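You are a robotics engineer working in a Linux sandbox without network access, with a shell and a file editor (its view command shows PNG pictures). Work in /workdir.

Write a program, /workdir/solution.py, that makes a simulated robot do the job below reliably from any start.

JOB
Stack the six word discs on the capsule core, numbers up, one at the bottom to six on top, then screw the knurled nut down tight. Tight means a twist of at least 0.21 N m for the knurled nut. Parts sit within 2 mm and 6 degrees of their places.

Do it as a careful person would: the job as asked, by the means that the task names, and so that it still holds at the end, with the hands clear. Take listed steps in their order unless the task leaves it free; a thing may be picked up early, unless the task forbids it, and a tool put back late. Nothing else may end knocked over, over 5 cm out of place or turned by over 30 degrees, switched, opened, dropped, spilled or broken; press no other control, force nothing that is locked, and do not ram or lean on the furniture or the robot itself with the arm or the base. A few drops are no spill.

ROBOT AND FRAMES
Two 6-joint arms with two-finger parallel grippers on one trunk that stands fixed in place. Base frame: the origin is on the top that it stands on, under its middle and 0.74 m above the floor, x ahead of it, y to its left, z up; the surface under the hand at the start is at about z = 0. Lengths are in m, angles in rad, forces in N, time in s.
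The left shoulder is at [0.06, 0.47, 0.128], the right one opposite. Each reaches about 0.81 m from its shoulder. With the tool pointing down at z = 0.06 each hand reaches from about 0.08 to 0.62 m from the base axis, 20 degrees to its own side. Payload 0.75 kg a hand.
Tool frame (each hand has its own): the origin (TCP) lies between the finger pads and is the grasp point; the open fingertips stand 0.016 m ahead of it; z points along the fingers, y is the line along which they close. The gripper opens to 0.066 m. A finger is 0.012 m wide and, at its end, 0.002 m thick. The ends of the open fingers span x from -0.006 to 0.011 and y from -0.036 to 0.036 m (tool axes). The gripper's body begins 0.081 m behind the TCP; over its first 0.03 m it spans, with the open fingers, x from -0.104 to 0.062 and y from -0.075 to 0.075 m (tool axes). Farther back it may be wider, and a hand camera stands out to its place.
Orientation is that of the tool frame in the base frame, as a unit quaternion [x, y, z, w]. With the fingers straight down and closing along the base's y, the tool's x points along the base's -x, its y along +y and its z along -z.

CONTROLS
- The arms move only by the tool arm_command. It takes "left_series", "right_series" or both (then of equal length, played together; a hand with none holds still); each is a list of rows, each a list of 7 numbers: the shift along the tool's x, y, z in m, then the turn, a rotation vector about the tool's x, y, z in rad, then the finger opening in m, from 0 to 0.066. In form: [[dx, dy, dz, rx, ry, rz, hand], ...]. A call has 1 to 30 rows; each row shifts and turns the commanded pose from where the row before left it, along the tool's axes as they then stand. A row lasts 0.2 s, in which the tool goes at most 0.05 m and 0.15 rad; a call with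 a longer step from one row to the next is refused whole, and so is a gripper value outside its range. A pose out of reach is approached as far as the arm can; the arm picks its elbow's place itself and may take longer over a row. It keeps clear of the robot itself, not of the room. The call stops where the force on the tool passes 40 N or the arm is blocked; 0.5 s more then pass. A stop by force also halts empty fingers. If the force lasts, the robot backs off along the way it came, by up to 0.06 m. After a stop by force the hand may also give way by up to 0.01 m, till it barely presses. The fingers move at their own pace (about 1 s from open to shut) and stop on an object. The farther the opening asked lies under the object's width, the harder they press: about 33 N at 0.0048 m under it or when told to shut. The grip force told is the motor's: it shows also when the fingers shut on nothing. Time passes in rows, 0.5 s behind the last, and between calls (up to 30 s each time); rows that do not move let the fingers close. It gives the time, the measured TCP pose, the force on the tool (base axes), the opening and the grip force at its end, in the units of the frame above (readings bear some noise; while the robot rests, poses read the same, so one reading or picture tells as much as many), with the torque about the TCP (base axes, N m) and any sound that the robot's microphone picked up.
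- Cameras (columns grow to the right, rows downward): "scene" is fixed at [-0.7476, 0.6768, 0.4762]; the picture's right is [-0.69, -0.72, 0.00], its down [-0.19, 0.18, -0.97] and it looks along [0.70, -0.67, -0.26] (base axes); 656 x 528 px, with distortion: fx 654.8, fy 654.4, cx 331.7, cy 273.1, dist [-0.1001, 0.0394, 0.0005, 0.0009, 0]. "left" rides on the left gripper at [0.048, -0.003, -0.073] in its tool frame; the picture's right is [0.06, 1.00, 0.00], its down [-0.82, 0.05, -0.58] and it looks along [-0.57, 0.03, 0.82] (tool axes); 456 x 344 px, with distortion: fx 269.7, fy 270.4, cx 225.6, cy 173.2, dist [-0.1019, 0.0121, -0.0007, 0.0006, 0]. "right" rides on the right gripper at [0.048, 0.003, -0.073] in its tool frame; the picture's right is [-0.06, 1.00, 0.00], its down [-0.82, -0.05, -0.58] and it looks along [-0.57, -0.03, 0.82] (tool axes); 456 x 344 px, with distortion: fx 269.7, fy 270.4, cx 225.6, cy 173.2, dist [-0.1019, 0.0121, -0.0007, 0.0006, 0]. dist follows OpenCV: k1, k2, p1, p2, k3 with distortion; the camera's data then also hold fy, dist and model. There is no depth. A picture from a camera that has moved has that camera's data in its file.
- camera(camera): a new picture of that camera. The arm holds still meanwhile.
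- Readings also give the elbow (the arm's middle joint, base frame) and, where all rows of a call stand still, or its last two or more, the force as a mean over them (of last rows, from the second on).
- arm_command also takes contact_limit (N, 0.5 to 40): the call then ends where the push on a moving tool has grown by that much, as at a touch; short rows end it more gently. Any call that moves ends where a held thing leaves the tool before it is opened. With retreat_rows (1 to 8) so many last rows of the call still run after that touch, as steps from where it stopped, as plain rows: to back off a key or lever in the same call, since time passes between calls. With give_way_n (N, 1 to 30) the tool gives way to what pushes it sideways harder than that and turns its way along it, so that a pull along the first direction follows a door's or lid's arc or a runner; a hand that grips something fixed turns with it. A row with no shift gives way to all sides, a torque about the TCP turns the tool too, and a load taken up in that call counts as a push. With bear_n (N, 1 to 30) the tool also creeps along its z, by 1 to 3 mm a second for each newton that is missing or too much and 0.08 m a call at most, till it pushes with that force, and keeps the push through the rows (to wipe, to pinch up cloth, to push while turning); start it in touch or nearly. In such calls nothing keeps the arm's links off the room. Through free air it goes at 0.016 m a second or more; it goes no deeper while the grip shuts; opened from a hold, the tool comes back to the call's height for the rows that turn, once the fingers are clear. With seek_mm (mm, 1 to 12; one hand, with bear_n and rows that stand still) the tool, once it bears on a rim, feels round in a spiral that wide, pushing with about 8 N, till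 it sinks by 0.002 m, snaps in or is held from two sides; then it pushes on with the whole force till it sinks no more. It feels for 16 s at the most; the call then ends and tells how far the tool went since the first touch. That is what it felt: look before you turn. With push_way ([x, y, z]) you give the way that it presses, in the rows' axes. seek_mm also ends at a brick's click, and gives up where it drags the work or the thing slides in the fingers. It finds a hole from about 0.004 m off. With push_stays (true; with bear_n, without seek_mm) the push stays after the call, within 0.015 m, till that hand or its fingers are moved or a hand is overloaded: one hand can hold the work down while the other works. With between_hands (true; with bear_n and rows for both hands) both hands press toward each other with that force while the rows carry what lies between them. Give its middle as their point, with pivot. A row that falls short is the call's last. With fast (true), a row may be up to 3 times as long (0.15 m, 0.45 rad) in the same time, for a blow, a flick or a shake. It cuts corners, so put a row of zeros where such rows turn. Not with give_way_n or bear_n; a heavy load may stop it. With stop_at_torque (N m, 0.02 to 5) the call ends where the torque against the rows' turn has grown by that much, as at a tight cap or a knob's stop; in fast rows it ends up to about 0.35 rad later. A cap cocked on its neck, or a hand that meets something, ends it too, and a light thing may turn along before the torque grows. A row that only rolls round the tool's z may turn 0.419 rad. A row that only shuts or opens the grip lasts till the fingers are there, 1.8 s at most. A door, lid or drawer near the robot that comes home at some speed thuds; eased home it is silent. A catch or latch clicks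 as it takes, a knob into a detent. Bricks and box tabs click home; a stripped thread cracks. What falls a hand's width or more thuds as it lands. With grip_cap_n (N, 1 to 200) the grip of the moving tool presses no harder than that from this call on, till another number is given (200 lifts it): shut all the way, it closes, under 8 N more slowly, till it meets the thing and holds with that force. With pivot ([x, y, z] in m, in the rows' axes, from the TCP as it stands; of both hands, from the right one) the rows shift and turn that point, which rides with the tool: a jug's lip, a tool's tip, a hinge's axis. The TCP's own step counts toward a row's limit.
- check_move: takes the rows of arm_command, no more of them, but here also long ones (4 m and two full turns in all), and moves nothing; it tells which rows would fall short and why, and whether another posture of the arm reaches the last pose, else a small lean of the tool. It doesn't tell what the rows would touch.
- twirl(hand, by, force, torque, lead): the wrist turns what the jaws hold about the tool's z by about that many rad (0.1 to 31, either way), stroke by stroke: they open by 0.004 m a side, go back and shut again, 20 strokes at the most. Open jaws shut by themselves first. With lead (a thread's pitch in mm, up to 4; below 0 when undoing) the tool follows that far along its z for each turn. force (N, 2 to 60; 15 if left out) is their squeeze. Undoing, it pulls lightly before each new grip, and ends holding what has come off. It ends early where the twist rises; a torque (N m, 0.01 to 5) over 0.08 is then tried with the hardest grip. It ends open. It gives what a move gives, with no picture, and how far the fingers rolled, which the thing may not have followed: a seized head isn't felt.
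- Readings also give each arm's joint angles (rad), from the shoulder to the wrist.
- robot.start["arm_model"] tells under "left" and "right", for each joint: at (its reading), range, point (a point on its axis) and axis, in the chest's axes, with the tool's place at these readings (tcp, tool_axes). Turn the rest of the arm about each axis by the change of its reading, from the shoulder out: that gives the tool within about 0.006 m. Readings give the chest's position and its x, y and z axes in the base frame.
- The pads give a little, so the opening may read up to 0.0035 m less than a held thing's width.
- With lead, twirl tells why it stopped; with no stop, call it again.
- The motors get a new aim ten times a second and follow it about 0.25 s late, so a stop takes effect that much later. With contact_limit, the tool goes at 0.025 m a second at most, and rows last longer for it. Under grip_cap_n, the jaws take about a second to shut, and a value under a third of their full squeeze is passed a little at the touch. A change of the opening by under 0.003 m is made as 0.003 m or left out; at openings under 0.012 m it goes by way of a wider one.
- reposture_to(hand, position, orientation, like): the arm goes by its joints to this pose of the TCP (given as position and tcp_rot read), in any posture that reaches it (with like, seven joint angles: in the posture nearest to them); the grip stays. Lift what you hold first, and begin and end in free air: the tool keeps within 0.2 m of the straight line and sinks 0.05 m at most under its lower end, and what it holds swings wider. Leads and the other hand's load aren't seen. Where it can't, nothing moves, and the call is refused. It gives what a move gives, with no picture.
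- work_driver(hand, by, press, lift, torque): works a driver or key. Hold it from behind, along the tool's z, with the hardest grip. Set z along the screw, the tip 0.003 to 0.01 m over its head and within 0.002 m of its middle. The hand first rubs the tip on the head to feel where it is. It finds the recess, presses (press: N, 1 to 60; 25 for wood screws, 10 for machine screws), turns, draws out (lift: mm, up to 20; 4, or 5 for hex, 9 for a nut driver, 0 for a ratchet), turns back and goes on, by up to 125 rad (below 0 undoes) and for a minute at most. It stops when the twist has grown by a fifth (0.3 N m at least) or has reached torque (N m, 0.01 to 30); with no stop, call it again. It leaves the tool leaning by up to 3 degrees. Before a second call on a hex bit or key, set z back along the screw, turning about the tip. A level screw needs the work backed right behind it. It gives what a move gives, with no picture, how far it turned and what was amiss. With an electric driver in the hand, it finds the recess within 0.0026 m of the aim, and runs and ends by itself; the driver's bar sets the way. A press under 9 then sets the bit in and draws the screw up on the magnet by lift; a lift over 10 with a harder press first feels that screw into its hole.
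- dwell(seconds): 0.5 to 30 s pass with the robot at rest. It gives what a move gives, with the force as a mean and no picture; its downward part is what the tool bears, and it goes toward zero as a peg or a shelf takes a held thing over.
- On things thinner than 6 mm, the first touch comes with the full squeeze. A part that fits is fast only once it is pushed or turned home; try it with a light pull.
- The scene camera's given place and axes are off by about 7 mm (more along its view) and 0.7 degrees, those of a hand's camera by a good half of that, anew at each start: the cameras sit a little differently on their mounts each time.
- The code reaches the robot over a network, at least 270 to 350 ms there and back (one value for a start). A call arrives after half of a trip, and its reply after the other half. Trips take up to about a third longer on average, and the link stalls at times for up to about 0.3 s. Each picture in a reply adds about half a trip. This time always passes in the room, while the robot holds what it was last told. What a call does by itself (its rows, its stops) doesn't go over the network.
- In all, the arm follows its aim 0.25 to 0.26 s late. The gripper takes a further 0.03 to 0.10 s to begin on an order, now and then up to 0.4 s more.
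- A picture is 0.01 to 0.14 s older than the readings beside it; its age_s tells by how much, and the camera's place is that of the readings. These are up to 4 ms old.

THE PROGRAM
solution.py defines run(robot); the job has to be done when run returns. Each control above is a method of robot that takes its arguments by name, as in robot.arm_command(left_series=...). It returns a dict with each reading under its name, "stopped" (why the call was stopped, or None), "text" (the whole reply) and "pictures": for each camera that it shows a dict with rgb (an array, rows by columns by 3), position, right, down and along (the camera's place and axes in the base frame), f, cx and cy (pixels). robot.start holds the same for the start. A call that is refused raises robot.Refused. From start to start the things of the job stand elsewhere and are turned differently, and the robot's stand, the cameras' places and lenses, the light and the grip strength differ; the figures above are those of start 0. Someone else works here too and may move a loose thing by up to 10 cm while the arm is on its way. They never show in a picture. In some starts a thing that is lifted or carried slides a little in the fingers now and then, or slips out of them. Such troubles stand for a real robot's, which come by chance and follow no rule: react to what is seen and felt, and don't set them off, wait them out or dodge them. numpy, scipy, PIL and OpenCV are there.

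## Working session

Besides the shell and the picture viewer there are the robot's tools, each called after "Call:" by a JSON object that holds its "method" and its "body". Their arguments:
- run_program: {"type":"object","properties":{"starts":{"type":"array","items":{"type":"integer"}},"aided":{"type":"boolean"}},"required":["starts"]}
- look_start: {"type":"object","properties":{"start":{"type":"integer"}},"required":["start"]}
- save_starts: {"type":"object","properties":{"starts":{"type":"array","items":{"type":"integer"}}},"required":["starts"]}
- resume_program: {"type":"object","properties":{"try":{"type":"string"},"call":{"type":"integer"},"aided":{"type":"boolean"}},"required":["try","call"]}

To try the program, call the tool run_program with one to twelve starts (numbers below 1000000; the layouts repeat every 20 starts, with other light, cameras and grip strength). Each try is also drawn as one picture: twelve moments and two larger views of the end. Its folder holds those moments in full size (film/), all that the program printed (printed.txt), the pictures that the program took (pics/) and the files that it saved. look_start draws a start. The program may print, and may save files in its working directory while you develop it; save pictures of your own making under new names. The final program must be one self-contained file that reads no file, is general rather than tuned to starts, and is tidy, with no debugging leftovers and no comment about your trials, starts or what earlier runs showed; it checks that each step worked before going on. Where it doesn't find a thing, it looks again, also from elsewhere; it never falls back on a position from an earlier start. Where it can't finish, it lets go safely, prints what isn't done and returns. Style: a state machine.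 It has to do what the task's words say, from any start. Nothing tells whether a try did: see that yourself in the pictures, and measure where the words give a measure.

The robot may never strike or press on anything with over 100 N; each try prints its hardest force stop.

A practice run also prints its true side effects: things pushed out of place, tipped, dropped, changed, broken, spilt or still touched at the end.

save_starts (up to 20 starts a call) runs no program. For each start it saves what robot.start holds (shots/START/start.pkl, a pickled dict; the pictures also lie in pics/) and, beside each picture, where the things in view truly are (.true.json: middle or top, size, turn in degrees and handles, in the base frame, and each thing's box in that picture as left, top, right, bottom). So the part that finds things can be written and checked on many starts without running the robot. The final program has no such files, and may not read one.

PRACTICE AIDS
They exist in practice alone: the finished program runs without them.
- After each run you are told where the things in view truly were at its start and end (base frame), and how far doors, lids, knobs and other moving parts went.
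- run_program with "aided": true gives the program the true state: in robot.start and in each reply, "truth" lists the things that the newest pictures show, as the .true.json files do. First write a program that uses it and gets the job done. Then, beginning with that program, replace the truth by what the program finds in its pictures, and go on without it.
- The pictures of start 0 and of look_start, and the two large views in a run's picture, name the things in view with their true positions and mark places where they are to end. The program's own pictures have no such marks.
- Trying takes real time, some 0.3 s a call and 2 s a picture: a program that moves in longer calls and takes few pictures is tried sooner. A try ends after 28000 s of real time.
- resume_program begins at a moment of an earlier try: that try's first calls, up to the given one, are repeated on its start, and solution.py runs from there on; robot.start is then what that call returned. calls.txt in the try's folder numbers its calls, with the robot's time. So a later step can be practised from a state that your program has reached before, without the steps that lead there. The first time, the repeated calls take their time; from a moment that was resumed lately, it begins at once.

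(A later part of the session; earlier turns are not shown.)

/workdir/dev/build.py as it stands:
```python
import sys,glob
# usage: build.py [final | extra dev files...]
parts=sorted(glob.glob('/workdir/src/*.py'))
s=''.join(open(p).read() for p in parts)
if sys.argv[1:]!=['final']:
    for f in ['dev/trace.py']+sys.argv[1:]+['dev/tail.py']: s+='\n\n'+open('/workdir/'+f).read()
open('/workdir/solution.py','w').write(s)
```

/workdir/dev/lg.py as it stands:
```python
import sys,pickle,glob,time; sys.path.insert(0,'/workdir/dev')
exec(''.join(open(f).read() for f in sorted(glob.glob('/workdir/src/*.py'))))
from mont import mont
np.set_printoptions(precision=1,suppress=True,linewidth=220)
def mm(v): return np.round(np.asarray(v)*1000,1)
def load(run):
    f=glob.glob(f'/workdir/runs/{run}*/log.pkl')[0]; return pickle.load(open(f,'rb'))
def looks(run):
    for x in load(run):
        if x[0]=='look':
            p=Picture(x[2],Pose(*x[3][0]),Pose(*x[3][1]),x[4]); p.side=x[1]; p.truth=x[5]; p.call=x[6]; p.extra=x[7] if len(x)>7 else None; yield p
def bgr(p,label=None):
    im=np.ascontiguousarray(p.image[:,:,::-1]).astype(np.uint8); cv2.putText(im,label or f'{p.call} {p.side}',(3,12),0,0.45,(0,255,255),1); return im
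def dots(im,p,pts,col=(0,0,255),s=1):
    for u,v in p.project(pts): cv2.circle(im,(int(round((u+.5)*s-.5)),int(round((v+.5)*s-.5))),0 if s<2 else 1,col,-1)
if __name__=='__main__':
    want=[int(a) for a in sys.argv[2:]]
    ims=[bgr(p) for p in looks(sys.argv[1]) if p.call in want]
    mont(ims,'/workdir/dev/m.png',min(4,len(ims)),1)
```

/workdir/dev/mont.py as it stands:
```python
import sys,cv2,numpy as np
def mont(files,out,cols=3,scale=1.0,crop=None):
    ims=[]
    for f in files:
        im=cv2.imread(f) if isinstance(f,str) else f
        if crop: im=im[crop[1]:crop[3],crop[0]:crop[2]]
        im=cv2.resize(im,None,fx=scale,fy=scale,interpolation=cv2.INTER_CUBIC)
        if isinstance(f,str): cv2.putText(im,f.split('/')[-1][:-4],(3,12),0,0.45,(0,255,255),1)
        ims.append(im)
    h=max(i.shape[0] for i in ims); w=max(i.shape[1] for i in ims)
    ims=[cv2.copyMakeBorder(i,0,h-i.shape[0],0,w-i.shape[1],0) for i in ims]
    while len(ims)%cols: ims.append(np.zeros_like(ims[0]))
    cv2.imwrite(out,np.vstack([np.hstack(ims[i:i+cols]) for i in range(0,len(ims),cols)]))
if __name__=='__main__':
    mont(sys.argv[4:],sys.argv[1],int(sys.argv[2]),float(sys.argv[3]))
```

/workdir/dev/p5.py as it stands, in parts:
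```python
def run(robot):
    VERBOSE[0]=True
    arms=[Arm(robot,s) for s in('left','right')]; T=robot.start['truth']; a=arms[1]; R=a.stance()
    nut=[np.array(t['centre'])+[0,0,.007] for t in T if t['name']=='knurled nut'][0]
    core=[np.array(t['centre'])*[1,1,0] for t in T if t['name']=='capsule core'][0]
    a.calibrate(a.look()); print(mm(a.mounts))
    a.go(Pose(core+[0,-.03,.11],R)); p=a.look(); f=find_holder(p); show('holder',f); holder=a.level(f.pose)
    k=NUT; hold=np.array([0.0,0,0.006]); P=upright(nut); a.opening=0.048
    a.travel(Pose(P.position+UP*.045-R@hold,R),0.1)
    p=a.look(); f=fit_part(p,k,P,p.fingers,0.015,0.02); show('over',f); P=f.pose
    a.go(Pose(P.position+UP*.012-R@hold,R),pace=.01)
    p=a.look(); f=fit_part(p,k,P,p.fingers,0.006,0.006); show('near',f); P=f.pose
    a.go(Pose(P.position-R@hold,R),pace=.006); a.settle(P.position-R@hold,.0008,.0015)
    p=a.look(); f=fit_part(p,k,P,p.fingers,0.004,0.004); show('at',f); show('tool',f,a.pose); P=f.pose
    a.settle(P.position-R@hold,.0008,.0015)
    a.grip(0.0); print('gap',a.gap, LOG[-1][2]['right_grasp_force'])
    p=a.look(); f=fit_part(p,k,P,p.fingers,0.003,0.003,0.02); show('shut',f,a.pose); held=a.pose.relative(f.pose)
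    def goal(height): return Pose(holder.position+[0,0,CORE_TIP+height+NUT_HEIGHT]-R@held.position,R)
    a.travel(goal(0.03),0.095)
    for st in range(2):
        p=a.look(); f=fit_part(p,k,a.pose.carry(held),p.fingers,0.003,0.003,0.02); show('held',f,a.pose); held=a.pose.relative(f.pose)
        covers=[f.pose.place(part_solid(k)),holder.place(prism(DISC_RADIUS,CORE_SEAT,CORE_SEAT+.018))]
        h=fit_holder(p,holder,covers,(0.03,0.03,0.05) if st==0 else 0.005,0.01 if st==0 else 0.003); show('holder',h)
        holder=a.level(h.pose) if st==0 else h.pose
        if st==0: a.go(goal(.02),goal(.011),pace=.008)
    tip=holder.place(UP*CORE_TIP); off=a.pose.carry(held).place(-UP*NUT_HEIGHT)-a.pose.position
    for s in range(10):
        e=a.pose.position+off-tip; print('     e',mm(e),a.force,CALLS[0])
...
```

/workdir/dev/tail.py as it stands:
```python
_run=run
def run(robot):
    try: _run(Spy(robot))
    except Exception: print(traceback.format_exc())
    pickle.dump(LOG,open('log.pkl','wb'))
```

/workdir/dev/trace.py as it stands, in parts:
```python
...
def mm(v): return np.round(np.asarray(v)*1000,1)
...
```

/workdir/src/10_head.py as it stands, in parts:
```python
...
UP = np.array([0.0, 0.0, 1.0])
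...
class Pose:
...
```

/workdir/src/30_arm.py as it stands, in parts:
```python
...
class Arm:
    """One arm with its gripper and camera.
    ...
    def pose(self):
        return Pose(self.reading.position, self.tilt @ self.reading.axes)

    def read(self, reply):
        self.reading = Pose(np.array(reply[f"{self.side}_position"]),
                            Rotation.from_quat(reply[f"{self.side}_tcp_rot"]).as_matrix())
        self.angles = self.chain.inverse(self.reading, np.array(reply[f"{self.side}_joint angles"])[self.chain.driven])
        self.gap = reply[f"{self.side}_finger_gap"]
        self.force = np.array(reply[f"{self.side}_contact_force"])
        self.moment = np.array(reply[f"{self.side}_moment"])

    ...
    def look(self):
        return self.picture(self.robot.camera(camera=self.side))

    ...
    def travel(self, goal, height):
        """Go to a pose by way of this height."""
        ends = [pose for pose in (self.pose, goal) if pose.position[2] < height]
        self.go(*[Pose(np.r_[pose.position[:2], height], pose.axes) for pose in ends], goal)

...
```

```bash
cd /workdir && cat runs/012*/printed.txt | grep -v '^left_\|^chest\|elbow'
```

```text
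[[ 44.3   3.  -70.5]
 [ 44.3   3.  -70.5]]
   [4] r -> [285. -80. 110.] err [ 1.2 -0.1 -0.9] [-0.5  0.2 -0.2] F [-3.5 -6.7 -1.4] gap 66.0
   [5] holder s0.79 v1.00 [288.8 -54.7   0.5] axis [-0.3  1.9]
   [6] r -> [ 269. -144.   65.] err [ 0.8 -4.2 -0.2] [ 0.1 -0.1 -0.2] F [0.7 1.6 2.7] gap 47.9
   [7] over s0.84 v1.00 [ 271.  -145.6   14.6] axis [0. 0.]
   [8] r -> [ 271.  -145.6   32.6] err [1.2 1.3 0.1] [ 0.1 -0.1 -0.2] F [1.4 0.8 2.2] gap 47.9
   [9] near s0.84 v1.00 [ 270.8 -146.3   16.4] axis [0. 0.]
   [10] r -> [ 270.8 -146.3   22.4] err [ 0.6  1.3 -0.3] [ 0.2 -0.1 -0.2] F [0.  0.5 2.2] gap 47.9
   [16] at s0.88 v1.00 [ 270.7 -145.9   15. ] axis [0. 0.]
   [16] tool s0.88 v1.00 [0.2 0.  8.6] axis [0.2 0.2]
gap 0.027 26.8
   [21] shut s0.90 v0.70 [-0.3 -0.2  4.5] axis [0.1 0.1]
   [22] arm_command: stopped in row 6 (right hand): the held thing left the tool; the commanded pose is now the measured one {'time': 261.7, 'stopped in row 6 (right hand)': 'the held thing left the tool; the commanded pose is now the measured one'}
   [22] r -> [288.1 -51.3  97.9] err [-15.5 -90.5   0.1] [-0.  -0.2 -0.2] F [-0.6  0.1  0. ] gap 0.0
Traceback (most recent call last):
  File "solution.py", line 769, in run
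    try: _run(Spy(robot))
         ~~~~^^^^^^^^^^^^
  File "solution.py", line 749, in run
    a.travel(goal(0.03),0.095)
    ~~~~~~~~^^^^^^^^^^^^^^^^^^
  File "solution.py", line 670, in travel
    self.go(*[Pose(np.r_[pose.position[:2], height], pose.axes) for pose in ends], goal)
    ~~~~~~~^^^^^^^^^^^^^^^^^^^^^^^^^^^^^^^^^^^^^^^^^^^^^^^^^^^^^^^^^^^^^^^^^^^^^^^^^^^^^
  File "solution.py", line 665, in go
    raise Trouble(stop)
<run_path>.Trouble: stopped in row 6 (right hand): the held thing left the tool; the commanded pose is now the measured one
```

```bash
cd /workdir && python dev/lg.py 012 5 9 16 21; python - <<'E'
import pickle
L=pickle.load(open('/workdir/runs/012_start21/log.pkl','rb'))
x=[l for l in L if l[0]=='arm_command'][-1]
import numpy as np; np.set_printoptions(precision=4,suppress=True)
print(np.array(x[1]['right_series'])); print(x[2]['text'])
E
```

```text
[[-0.0039 -0.0027 -0.0107  0.0124 -0.0194  0.0007  0.    ]
 [ 0.0008 -0.0002 -0.0189  0.0007  0.0004  0.0012  0.    ]
 [ 0.0008 -0.0002 -0.0189  0.0006  0.0004  0.0013  0.    ]
 [ 0.0008 -0.0002 -0.0189  0.0006  0.0003  0.0013  0.    ]
 [ 0.0008 -0.0002 -0.0189  0.0005  0.0003  0.0014  0.    ]
 [-0.0246 -0.0017  0.0073 -0.0102  0.0183 -0.0064  0.    ]
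 [-0.0236 -0.0043 -0.0015  0.001  -0.0001 -0.0008  0.    ]
 [-0.025  -0.0017 -0.0015 -0.0121 -0.0071  0.0031  0.    ]
 [-0.0236 -0.0042 -0.0014  0.0006 -0.     -0.0014  0.    ]
 [ 0.      0.      0.      0.      0.      0.      0.    ]]
time: 261.7
left_position: [0.2349, 0.377, 0.2156]
left_tcp_rot: [0.709, 0.705, -0.004, -0.006]
left_contact_force: [1.6, -0.6, 1.1]
left_moment: [0.05, 0.04, 0.03]
left_finger_gap: 0.0483
left_grasp_force: 0.2
left_joint angles: [0.487, -0.525, 0.0, 2.103, 0.002, 1.578, -1.091]
left_elbow: [-0.0271, 0.516, 0.4169]
right_position: [0.2726, -0.1418, 0.098]
right_tcp_rot: [-0.706, 0.708, -0.015, -0.009]
right_contact_force: [-0.6, 0.1, 0.0]
right_moment: [-0.1, 0.03, 0.03]
right_finger_gap: 0.0
right_grasp_force: 19.2
right_joint angles: [1.009, 0.201, 0.0, 1.756, -0.028, 1.211, -0.55]
right_elbow: [0.123, -0.3702, 0.4099]
right joints allow a turn about the tool's z of: [3.491, -2.443]
chest position: [0.0001, -0.0002, 0.1281]
chest axes: [[1.0, 0.0, 0.0], [0.0, 1.0, 0.0], [0.0, 0.0, 1.0]]
stopped in row 6 (right hand): the held thing left the tool; the commanded pose is now the measured one
```

View /workdir/dev/m.png

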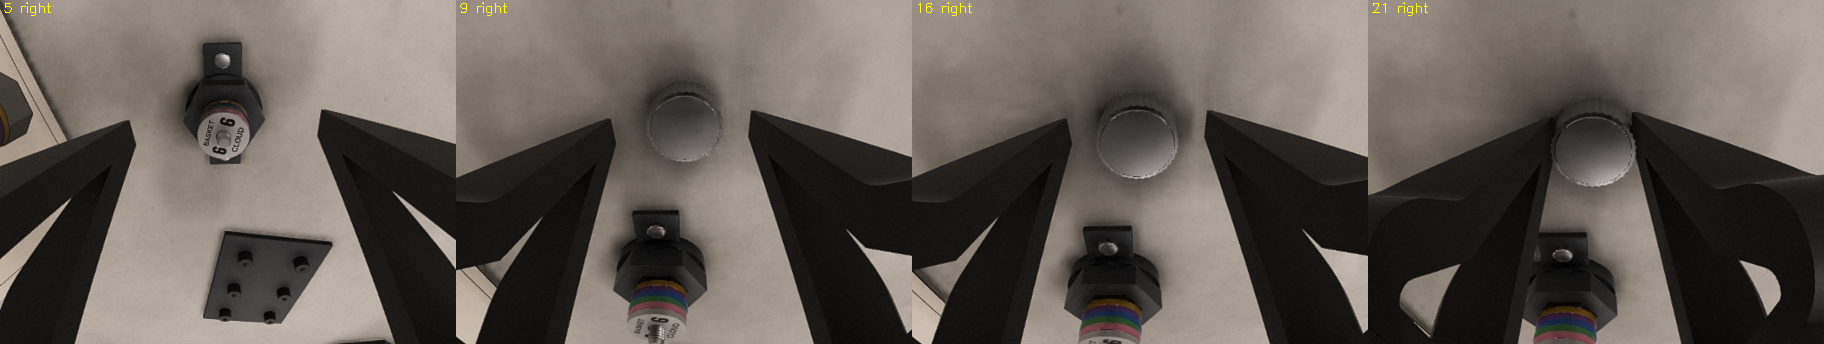

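```bash
cd /workdir && python - <<'E'
s=open('dev/p5.py').read()
a=s.index("    a.travel(Pose(P.position+UP*.045");b=s.index("    for st in range(2)")
body=s[a:b].replace("    a.travel(goal(0.03),0.095)\n","    try: a.travel(goal(0.03),0.095); break\n    except Trouble: a.opening=0.048\n")
s=s[:a]+"    for attempt in range(4):\n"+''.join('    '+l+'\n' for l in body.splitlines())+s[b:]
open('dev/p5.py','w').write(s)
E
python dev/build.py dev/p5.py
```

```text
(no output)
```

Call:
{"method": "resume_program", "body": {"try": "009_start21", "call": 164, "aided": true}}

```text
start 21: the program ran to its end; ended at 502 s after 44 calls; force stops 0; side effects: none; picture: runs/013_start21/film.png
truly, at the start (base frame, m): word disc middle [0.22, 0.176, 0.019], turned -85.0 degrees; word disc middle [0.267, 0.105, 0.019], turned -103.0 degrees; word disc middle [0.231, 0.234, 0.019], turned -94.0 degrees; word disc middle [0.29, 0.223, 0.019], turned -121.0 degrees; word disc middle [0.208, 0.117, 0.019], turned -76.0 degrees; word disc middle [0.279, 0.164, 0.019], turned -112.0 degrees; knurled nut middle [0.269, -0.144, 0.007], turned 97.0 degrees; capsule core middle [0.285, -0.05, 0.028], turned -90.0 degrees; capsule leaflet middle [0.519, -0.158, 0.133], turned -82.0 degrees; disc stand middle [0.249, 0.17, 0.01], turned -101.0 degrees
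truly, at the end (base frame, m): word disc middle [0.285, -0.05, 0.023], turned -53.0 degrees; word disc middle [0.285, -0.05, 0.026], turned -112.0 degrees; word disc middle [0.285, -0.049, 0.029], turned -130.0 degrees; word disc middle [0.285, -0.049, 0.032], turned 164.0 degrees; word disc middle [0.286, -0.049, 0.035], turned -163.0 degrees; word disc middle [0.286, -0.05, 0.038], turned 169.0 degrees; knurled nut middle [0.285, -0.05, 0.053], turned 109.0 degrees; capsule core middle [0.285, -0.05, 0.028], turned -90.0 degrees; disc stand middle [0.249, 0.17, 0.01], turned -101.0 degrees; capsule leaflet middle [0.519, -0.158, 0.133], turned -82.0 degrees
-1.5, 0.0]
right_mean force: [-0.89, -0.94, 0.38]
right_moment: [0.13, -0.16, 0.03]
right_finger_gap: 0.066
right_grasp_force: 0.0
right_joint angles: [1.058, 0.565, 0.0, 1.426, 0.024, 1.187, 3.058]
right_elbow: [0.164, -0.286, 0.349]
chest position: [0.0001, -0.0002, 0.1281]
chest axes: [[1.0, 0.0, 0.0], [0.0, 1.0, 0.0], [0.0, 0.0, 1.0]]
fingers rolled: 6.301
strokes: 6
     e [  2.6   0.5 -41.5]
   [41] twirl: the twist at the wrist rose to the torque asked for {'time': 487.8, 'fingers rolled': 0.0, 'strokes': 2}
time: 487.8
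left_position: [0.2345, 0.3771, 0.216]
left_tcp_rot: [0.71, 0.705, -0.004, -0.005]
left_contact_force: [0.3, -0.4, 0.3]
left_mean force: [0.05, -0.13, -0.05]
left_moment: [0.02, -0.01, 0.01]
left_finger_gap: 0.0483
left_grasp_force: 0.1
left_joint angles: [0.485, -0.529, 0.0, 2.103, 0.003, 1.58, -1.093]
left_elbow: [-0.0281, 0.5171, 0.4171]
right_position: [0.2859, -0.0514, 0.0192]
right_tcp_rot: [0.537, 0.843, -0.031, -0.012]
right_contact_force: [0.1, 1.2, 0.6]
right_mean force: [-0.33, 0.28, 2.65]
right_moment: [-0.17, 0.13, -0.04]
right_finger_gap: 0.066
right_grasp_force: 0.1
right_joint angles: [1.065, 0.586, 0.0, 1.421, 0.03, 1.196, 2.187]
right_elbow: [0.164, -0.282, 0.3449]
chest position: [0.0001, -0.0002, 0.1281]
chest axes: [[1.0, 0.0, 0.0], [0.0, 1.0, 0.0], [0.0, 0.0, 1.0]]
fingers rolled: 0.0
strokes: 2
stopped: the twist at the wrist rose to the torque asked for
     e [ -1.9   0.9 -49.5]
   [43] twirl: the twist at the wrist rose to the torque asked for {'time': 500.9, 'fingers rolled': 0.0, 'strokes': 2}
time: 500.9
left_position: [0.2345, 0.3771, 0.216]
left_tcp_rot: [0.71, 0.705, -0.004, -0.005]
left_contact_force: [0.3, -0.6, -0.3]
left_mean force: [0.06, -0.11, -0.24]
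left_moment: [0.01, 0.0, 0.01]
left_finger_gap: 0.0483
left_grasp_force: 0.0
left_joint angles: [0.485, -0.529, 0.0, 2.103, 0.003, 1.58, -1.093]
left_elbow: [-0.0281, 0.5171, 0.4171]
right_position: [0.2866, -0.0507, 0.0191]
right_tcp_rot: [0.568, 0.823, -0.028, -0.01]
right_contact_force: [-2.2, -2.7, -0.7]
right_mean force: [-2.14, -3.48, -0.72]
right_moment: [0.13, -0.09, -0.04]
right_finger_gap: 0.066
right_grasp_force: 0.1
right_joint angles: [1.065, 0.586, 0.0, 1.421, 0.028, 1.19, 2.26]
right_elbow: [0.165, -0.282, 0.345]
chest position: [0.0001, -0.0002, 0.1281]
chest axes: [[1.0, 0.0, 0.0], [0.0, 1.0, 0.0], [0.0, 0.0, 1.0]]
fingers rolled: 0.0
strokes: 2
stopped: the twist at the wrist rose to the torque asked for
     e [ -1.2   1.6 -49.6]
```

```bash
cd /workdir && cat runs/013*/printed.txt | grep -v '^left_\|^chest\|elbow'
```

```text
[[ 44.3   3.  -70.5]
 [ 44.3   3.  -70.5]]
   [4] r -> [285. -80. 110.] err [ 1.2 -0.5 -1.2] [-0.6  0.2 -0.2] F [-3.5 -6.7 -1.4] gap 66.0
   [5] holder s0.81 v1.00 [288.9 -54.9   0.4] axis [0.1 2. ]
   [6] r -> [ 269. -144.   65.] err [ 0.4 -3.6  0.6] [ 0.3 -0.4  0.3] F [0.6 1.5 2.8] gap 47.9
   [7] over s0.85 v1.00 [ 271.3 -145.9   16.5] axis [0. 0.]
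   [8] r -> [ 271.3 -145.9   34.5] err [ 1.2  1.8 -0.9] [-0.1 -0.1  0.3] F [1.2 0.8 2.2] gap 47.9
   [9] near s0.84 v1.00 [ 271.1 -145.6   14.5] axis [0. 0.]
   [10] r -> [ 271.1 -145.6   20.5] err [0.6 0.7 0.5] [-0.1 -0.1  0.3] F [ 0.2 -0.3  2.2] gap 47.9
   [15] at s0.87 v1.00 [ 270.7 -146.6   16.9] axis [0. 0.]
   [15] tool s0.87 v1.00 [0.6 0.6 4.3] axis [0.5 0.2]
gap 0.0269 27.1
   [21] shut s0.90 v0.70 [-0.4 -0.1  4.3] axis [0.8 0.4]
   [22] r -> [289.  -51.6  97.7] err [-2.9  1.2 -0.4] [-0.4  0.5  0.2] F [-4.1 -7.1 -2.3] gap 26.9
   [23] held s0.94 v0.72 [-1.7 -0.1  7.5] axis [0.8 0.4]
   [23] holder s0.92 v0.59 [287.7 -51.    2. ] axis [ 0.2 -0.6]
   [24] r -> [287.9 -53.6  82.4] err [ 3.2 -1.8 -2.1] [ 0.  -0.2 -0.9] F [0.  1.8 2. ] gap 26.9
   [25] held s0.93 v0.75 [-1.  -0.1  5.1] axis [0.8 0.4]
   [25] holder s0.93 v0.58 [288.  -51.1   1.6] axis [ 0. -0.]
     e [ 3.3 -3.1 11.6] [0.  1.8 2. ] 25
     e [ 0.4 -1.9  9.6] [ 0.1 -0.4  2.1] 26
     e [-0.1 -2.1  5.4] [-2.4 -4.4  1.2] 27
     e [-1.7 -0.9  2.5] [-1.9 -5.5 -0.4] 28
     e [-1.2 -0.1  0.5] [-4.7 -9.2  0.7] 29
     e [-0.8  1.   0.5] [ -5.8 -10.4   5.7] 30
     e [-0.3  1.6  0.6] [-4.2 -6.3  9.4] 31
     e [-0.2  2.4 -0. ] [-0.9 -0.9 13.6] 32
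     e [-0.2  2.4 -0.3] [-2.  -0.1 15.9] 33
     e [-0.3  1.3 -1.3] [-1.9  0.7 15.4] 34
before twirl 36 tip [ 0.3 -0.1  0. ] off [ 0.  0. -0.]
   [37] twirl: None {'time': 355.9, 'fingers rolled': 7.261, 'strokes': 5}
time: 355.9
right_position: [0.2881, -0.0546, 0.0475]
right_tcp_rot: [0.703, 0.711, -0.02, 0.0]
right_contact_force: [-0.2, -0.1, -1.2]
right_mean force: [-0.3, -0.01, -0.56]
right_moment: [-0.05, 0.07, 0.0]
right_finger_gap: 0.066
right_grasp_force: 0.0
right_joint angles: [1.063, 0.527, 0.0, 1.419, 0.014, 1.232, 2.616]
fingers rolled: 7.261
strokes: 5
     e [  0.3  -2.3 -21.2]
   [39] twirl: None {'time': 439.5, 'fingers rolled': 6.301, 'strokes': 6}
time: 439.5
right_position: [0.2904, -0.0518, 0.0272]
right_tcp_rot: [0.844, 0.536, -0.022, 0.0]
right_contact_force: [-0.9, -1.5, 0.0]
right_mean force: [-0.89, -0.94, 0.38]
right_moment: [0.13, -0.16, 0.03]
right_finger_gap: 0.066
right_grasp_force: 0.0
right_joint angles: [1.058, 0.565, 0.0, 1.426, 0.024, 1.187, 3.058]
fingers rolled: 6.301
strokes: 6
     e [  2.6   0.5 -41.5]
   [41] twirl: the twist at the wrist rose to the torque asked for {'time': 487.8, 'fingers rolled': 0.0, 'strokes': 2}
time: 487.8
right_position: [0.2859, -0.0514, 0.0192]
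right_tcp_rot: [0.537, 0.843, -0.031, -0.012]
right_contact_force: [0.1, 1.2, 0.6]
right_mean force: [-0.33, 0.28, 2.65]
right_moment: [-0.17, 0.13, -0.04]
right_finger_gap: 0.066
right_grasp_force: 0.1
right_joint angles: [1.065, 0.586, 0.0, 1.421, 0.03, 1.196, 2.187]
fingers rolled: 0.0
strokes: 2
stopped: the twist at the wrist rose to the torque asked for
     e [ -1.9   0.9 -49.5]
   [43] twirl: the twist at the wrist rose to the torque asked for {'time': 500.9, 'fingers rolled': 0.0, 'strokes': 2}
time: 500.9
right_position: [0.2866, -0.0507, 0.0191]
right_tcp_rot: [0.568, 0.823, -0.028, -0.01]
right_contact_force: [-2.2, -2.7, -0.7]
right_mean force: [-2.14, -3.48, -0.72]
right_moment: [0.13, -0.09, -0.04]
right_finger_gap: 0.066
right_grasp_force: 0.1
right_joint angles: [1.065, 0.586, 0.0, 1.421, 0.028, 1.19, 2.26]
fingers rolled: 0.0
strokes: 2
stopped: the twist at the wrist rose to the torque asked for
     e [ -1.2   1.6 -49.6]
```

```bash
cd /workdir && python dev/lg.py 013 21 23 25 36 38 40 42 44; tail -12 runs/013*/calls.txt; ls runs/013*/film
```

```text
197 274.4 s arm_command
198 275.5 s arm_command
199 276.6 s arm_command
200 277.1 s camera
201 355.9 s twirl
202 356.2 s camera
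203 439.5 s twirl
204 439.9 s camera
205 487.8 s twirl
206 488.2 s camera
207 500.9 s twirl
208 501.2 s camera
00_229s.png
01_243s.png
02_243s.png
03_256s.png
04_270s.png
05_270s.png
06_356s.png
07_356s.png
08_439s.png
09_488s.png
10_488s.png
11_502s.png
```

View /workdir/dev/m.png

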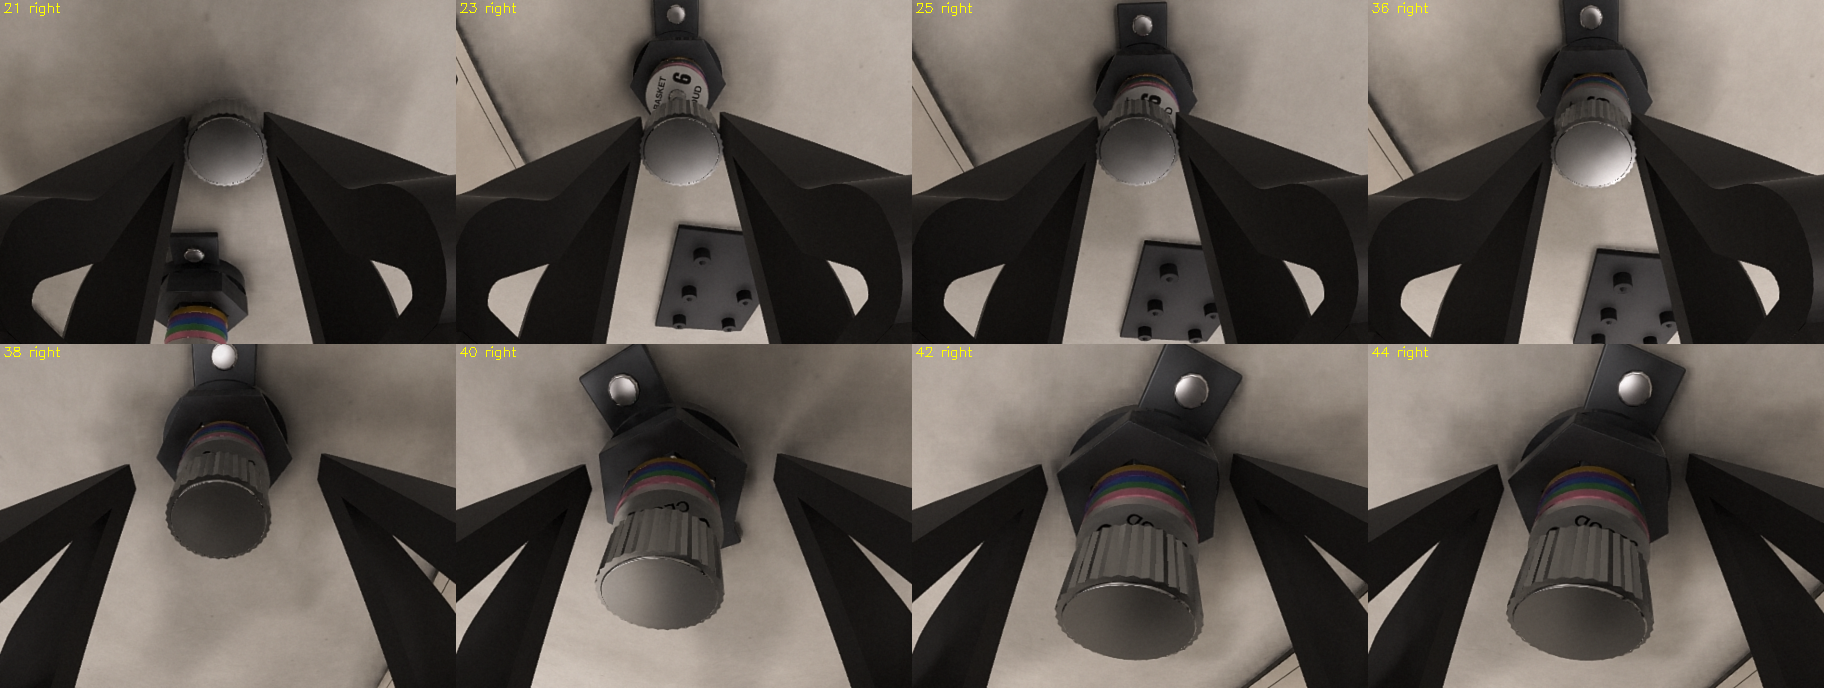

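```bash
cd /workdir && cat > dev/p6.py <<'E'
def run(robot):
    a=Arm(robot,'right')
    def call(rows,tag,**k):
        r=robot.arm_command(right_series=rows,**k); a.read(r)
        print(tag,mm(a.pose.position),'q7 %.3f'%a.angles[5],'F',a.force,'M',np.round(a.moment*100),'gap %.1f'%(a.gap*1000),r['right_grasp_force'],r['stopped'],'t',r['time']); return r
    def roll(by,step,g): n=int(np.ceil(abs(by)/step)); return [[0,0,0,0,0,by/n,g]]*n
    still=lambda g,n=1:[[0,0,0,0,0,0,g]]*n
    call(still(0),'start')
    r=call(still(0,5),'bear',bear_n=4); print(r['text'].split('chest axes')[1])
    r=call(still(0,2),'seek',bear_n=6,seek_mm=3); print(r['text'].split('chest axes')[1])
    call(still(0),'rest'); a.look()
    call(roll(-2.7-a.angles[5],.3,0),'back',bear_n=3)
    for k in range(15):
        r=call(roll(0.4-a.angles[5],.3,0),'turn',stop_at_torque=0.15,**({'bear_n':3} if k<2 else {}))
        if k%3==0: a.look()
        if r['stopped']: break
        call(still(.038),'  open'); call(roll(-2.7-a.angles[5],.41,.038),'  back'); call(still(0),'  shut')
    a.look()
    for k in range(12):
        call(roll(0.012,.3,0)+still(0,2),'tight')
        if abs(a.moment[2])>0.4: break
    call(still(.05),'  open'); a.look()
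E
python dev/build.py dev/p6.py
```

```text
(no output)
```

Call:
{"method": "resume_program", "body": {"try": "013_start21", "call": 193, "aided": true}}

```text
start 21: the program ran to its end; ended at 336 s after 32 calls; force stops 0; side effects: none; picture: runs/014_start21/film.png
truly, at the start (base frame, m): word disc middle [0.22, 0.176, 0.019], turned -85.0 degrees; word disc middle [0.267, 0.105, 0.019], turned -103.0 degrees; word disc middle [0.231, 0.234, 0.019], turned -94.0 degrees; word disc middle [0.29, 0.223, 0.019], turned -121.0 degrees; word disc middle [0.208, 0.117, 0.019], turned -76.0 degrees; word disc middle [0.279, 0.164, 0.019], turned -112.0 degrees; knurled nut middle [0.269, -0.144, 0.007], turned 97.0 degrees; capsule core middle [0.285, -0.05, 0.028], turned -90.0 degrees; capsule leaflet middle [0.519, -0.158, 0.133], turned -82.0 degrees; disc stand middle [0.249, 0.17, 0.01], turned -101.0 degrees
truly, at the end (base frame, m): word disc middle [0.285, -0.05, 0.023], turned -82.0 degrees; word disc middle [0.285, -0.05, 0.026], turned -105.0 degrees; word disc middle [0.285, -0.05, 0.029], turned -95.0 degrees; word disc middle [0.285, -0.05, 0.032], turned -123.0 degrees; word disc middle [0.285, -0.05, 0.035], turned -81.0 degrees; word disc middle [0.285, -0.05, 0.038], turned -111.0 degrees; knurled nut middle [0.285, -0.05, 0.053], turned 177.0 degrees; capsule core middle [0.285, -0.05, 0.028], turned -91.0 degrees; capsule leaflet middle [0.519, -0.158, 0.133], turned -82.0 degrees; disc stand middle [0.249, 0.17, 0.01], turned -101.0 degrees
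4.8
turn [308.1 -57.3  64.6] q7 0.393 F [ 1.4 -2.7  8. ] M [-12.  24.   5.] gap 0.0 19.1 None t 297.4
  open [323.8 -68.3  64.6] q7 0.387 F [ 2.2 -5.8  2.6] M [16.  0. 10.] gap 37.1 0.0 None t 300.1
  back [301.8 -52.2  60.8] q7 -2.667 F [-0.7 -3.  -0.3] M [ 11.  -1. -11.] gap 38.2 1.0 None t 302.6
  shut [302.6 -45.9  63.9] q7 -2.671 F [4.9 9.6 4. ] M [-4. -1. -7.] gap 0.0 20.2 None t 304.3
turn [310.1 -57.8  58.2] q7 0.372 F [ 1.1 -6.5  4.1] M [22. -8.  9.] gap 0.0 20.1 None t 307.4
  open [326.2 -69.1  58.2] q7 0.360 F [ 2.2 -5.5  2.3] M [20.  0. 12.] gap 37.1 0.1 None t 309.3
  back [301.9 -52.   56.6] q7 -2.653 F [0.5 1.1 3.5] M [-15.  13.  -5.] gap 38.4 1.1 None t 311.8
  shut [296.7 -47.   57.1] q7 -2.664 F [0.1 3.6 0.9] M [-7.  2. -2.] gap 21.3 27.0 None t 313.3
   [17] arm_command: stopped in row 4 (right hand): the held thing left the tool; the commanded pose is now the measured one {'time': 315.4, 'stopped in row 4 (right hand)': 'the held thing left the tool; the commanded pose is now the measured one'}
turn [308.4 -54.7  56.6] q7 -1.690 F [ 0.5 -1.3 -1. ] M [ 12. -11.   2.] gap 0.0 20.5 stopped in row 4 (right hand): the held thing left the tool; the commanded pose is now the measured one t 315.4
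tight [308.6 -54.8  56.7] q7 -1.682 F [-1.5 -3.3 -1. ] M [16. -7.  3.] gap 0.0 20.5 None t 317.4
tight [308.7 -54.8  56.7] q7 -1.672 F [-1.  -3.4 -1.1] M [ 18. -12.   3.] gap 0.0 20.8 None t 318.9
tight [308.7 -54.9  56.8] q7 -1.658 F [-0.6 -3.7  0.1] M [18. -9.  5.] gap 0.0 20.6 None t 320.4
tight [308.8 -54.9  56.9] q7 -1.650 F [-1.3 -3.3 -1. ] M [ 18. -10.   7.] gap 0.0 20.5 None t 322.0
tight [308.8 -55.   56.9] q7 -1.637 F [-1.2 -2.9 -0.6] M [22. -9.  4.] gap 0.0 20.7 None t 323.4
tight [309.  -54.8  56.7] q7 -1.622 F [-1.7 -3.8 -0.7] M [ 20. -12.   2.] gap 0.0 20.2 None t 324.9
tight [309.  -54.9  56.8] q7 -1.609 F [-1.7 -4.   0.1] M [ 19. -13.   2.] gap 0.0 20.4 None t 326.5
tight [309.1 -55.   56.8] q7 -1.602 F [-1.4 -3.7 -1.1] M [20. -8.  0.] gap 0.0 20.7 None t 328.0
tight [309.1 -55.1  56.9] q7 -1.586 F [-2.7 -5.1 -1.9] M [ 19. -12.   3.] gap 0.0 20.5 None t 329.5
tight [309.6 -54.9  56.9] q7 -1.574 F [0.5 0.1 0.5] M [12. -9.  2.] gap 0.0 20.8 None t 331.0
tight [309.6 -55.   56.9] q7 -1.566 F [ 0.6 -0.3  0. ] M [11. -1. -2.] gap 0.0 20.4 None t 332.5
tight [309.8 -55.2  56.8] q7 -1.551 F [ 1.5  2.3 -0.3] M [ 9. -4.  5.] gap 0.0 20.4 None t 334.0
  open [310.  -55.8  56.5] q7 -1.550 F [2.5 4.9 1. ] M [-4. -1.  0.] gap 50.2 0.0 None t 335.6
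```

```bash
cd /workdir && cat runs/014*/printed.txt | grep -v '^left_\|^chest\|elbow'
```

```text
start [286.8 -52.3  69.3] q7 -0.473 F [-4.4 -7.5  1.6] M [-9.  2.  1.] gap 26.9 27.6 None t 271.7
bear [287.2 -51.6  69.2] q7 -0.476 F [-5.3 -8.7  6.5] M [-18.   9.  -4.] gap 26.9 27.2 None t 273.6
: [[1.0, 0.0, 0.0001], [0.0, 1.0, 0.0], [-0.0001, 0.0, 1.0]]
seek [285.7 -51.7  67. ] q7 -0.387 F [ 6.1 -1.3 11.4] M [-23.   1.   6.] gap 26.5 27.1 None t 290.7
: [[1.0, 0.0, 0.0001], [0.0, 1.0, 0.0], [-0.0001, 0.0, 1.0]]
rest [285.6 -51.7  67. ] q7 -0.386 F [ 7.  -1.3 10.1] M [-19.   3.  -5.] gap 26.5 27.2 None t 291.8
   [7] arm_command: stopped in row 8 (right hand): the held thing left the tool; the commanded pose is now the measured one {'time': 294.8, 'stopped in row 8 (right hand)': 'the held thing left the tool; the commanded pose is now the measured one'}
back [301.1 -54.6  68.8] q7 -2.164 F [-1.6 -2.8 -0.8] M [14. -7. -1.] gap 0.0 19.1 stopped in row 8 (right hand): the held thing left the tool; the commanded pose is now the measured one t 294.8
turn [308.1 -57.3  64.6] q7 0.393 F [ 1.4 -2.7  8. ] M [-12.  24.   5.] gap 0.0 19.1 None t 297.4
  open [323.8 -68.3  64.6] q7 0.387 F [ 2.2 -5.8  2.6] M [16.  0. 10.] gap 37.1 0.0 None t 300.1
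  back [301.8 -52.2  60.8] q7 -2.667 F [-0.7 -3.  -0.3] M [ 11.  -1. -11.] gap 38.2 1.0 None t 302.6
  shut [302.6 -45.9  63.9] q7 -2.671 F [4.9 9.6 4. ] M [-4. -1. -7.] gap 0.0 20.2 None t 304.3
turn [310.1 -57.8  58.2] q7 0.372 F [ 1.1 -6.5  4.1] M [22. -8.  9.] gap 0.0 20.1 None t 307.4
  open [326.2 -69.1  58.2] q7 0.360 F [ 2.2 -5.5  2.3] M [20.  0. 12.] gap 37.1 0.1 None t 309.3
  back [301.9 -52.   56.6] q7 -2.653 F [0.5 1.1 3.5] M [-15.  13.  -5.] gap 38.4 1.1 None t 311.8
  shut [296.7 -47.   57.1] q7 -2.664 F [0.1 3.6 0.9] M [-7.  2. -2.] gap 21.3 27.0 None t 313.3
   [17] arm_command: stopped in row 4 (right hand): the held thing left the tool; the commanded pose is now the measured one {'time': 315.4, 'stopped in row 4 (right hand)': 'the held thing left the tool; the commanded pose is now the measured one'}
turn [308.4 -54.7  56.6] q7 -1.690 F [ 0.5 -1.3 -1. ] M [ 12. -11.   2.] gap 0.0 20.5 stopped in row 4 (right hand): the held thing left the tool; the commanded pose is now the measured one t 315.4
tight [308.6 -54.8  56.7] q7 -1.682 F [-1.5 -3.3 -1. ] M [16. -7.  3.] gap 0.0 20.5 None t 317.4
tight [308.7 -54.8  56.7] q7 -1.672 F [-1.  -3.4 -1.1] M [ 18. -12.   3.] gap 0.0 20.8 None t 318.9
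tight [308.7 -54.9  56.8] q7 -1.658 F [-0.6 -3.7  0.1] M [18. -9.  5.] gap 0.0 20.6 None t 320.4
tight [308.8 -54.9  56.9] q7 -1.650 F [-1.3 -3.3 -1. ] M [ 18. -10.   7.] gap 0.0 20.5 None t 322.0
tight [308.8 -55.   56.9] q7 -1.637 F [-1.2 -2.9 -0.6] M [22. -9.  4.] gap 0.0 20.7 None t 323.4
tight [309.  -54.8  56.7] q7 -1.622 F [-1.7 -3.8 -0.7] M [ 20. -12.   2.] gap 0.0 20.2 None t 324.9
tight [309.  -54.9  56.8] q7 -1.609 F [-1.7 -4.   0.1] M [ 19. -13.   2.] gap 0.0 20.4 None t 326.5
tight [309.1 -55.   56.8] q7 -1.602 F [-1.4 -3.7 -1.1] M [20. -8.  0.] gap 0.0 20.7 None t 328.0
tight [309.1 -55.1  56.9] q7 -1.586 F [-2.7 -5.1 -1.9] M [ 19. -12.   3.] gap 0.0 20.5 None t 329.5
tight [309.6 -54.9  56.9] q7 -1.574 F [0.5 0.1 0.5] M [12. -9.  2.] gap 0.0 20.8 None t 331.0
tight [309.6 -55.   56.9] q7 -1.566 F [ 0.6 -0.3  0. ] M [11. -1. -2.] gap 0.0 20.4 None t 332.5
tight [309.8 -55.2  56.8] q7 -1.551 F [ 1.5  2.3 -0.3] M [ 9. -4.  5.] gap 0.0 20.4 None t 334.0
  open [310.  -55.8  56.5] q7 -1.550 F [2.5 4.9 1. ] M [-4. -1.  0.] gap 50.2 0.0 None t 335.6
```

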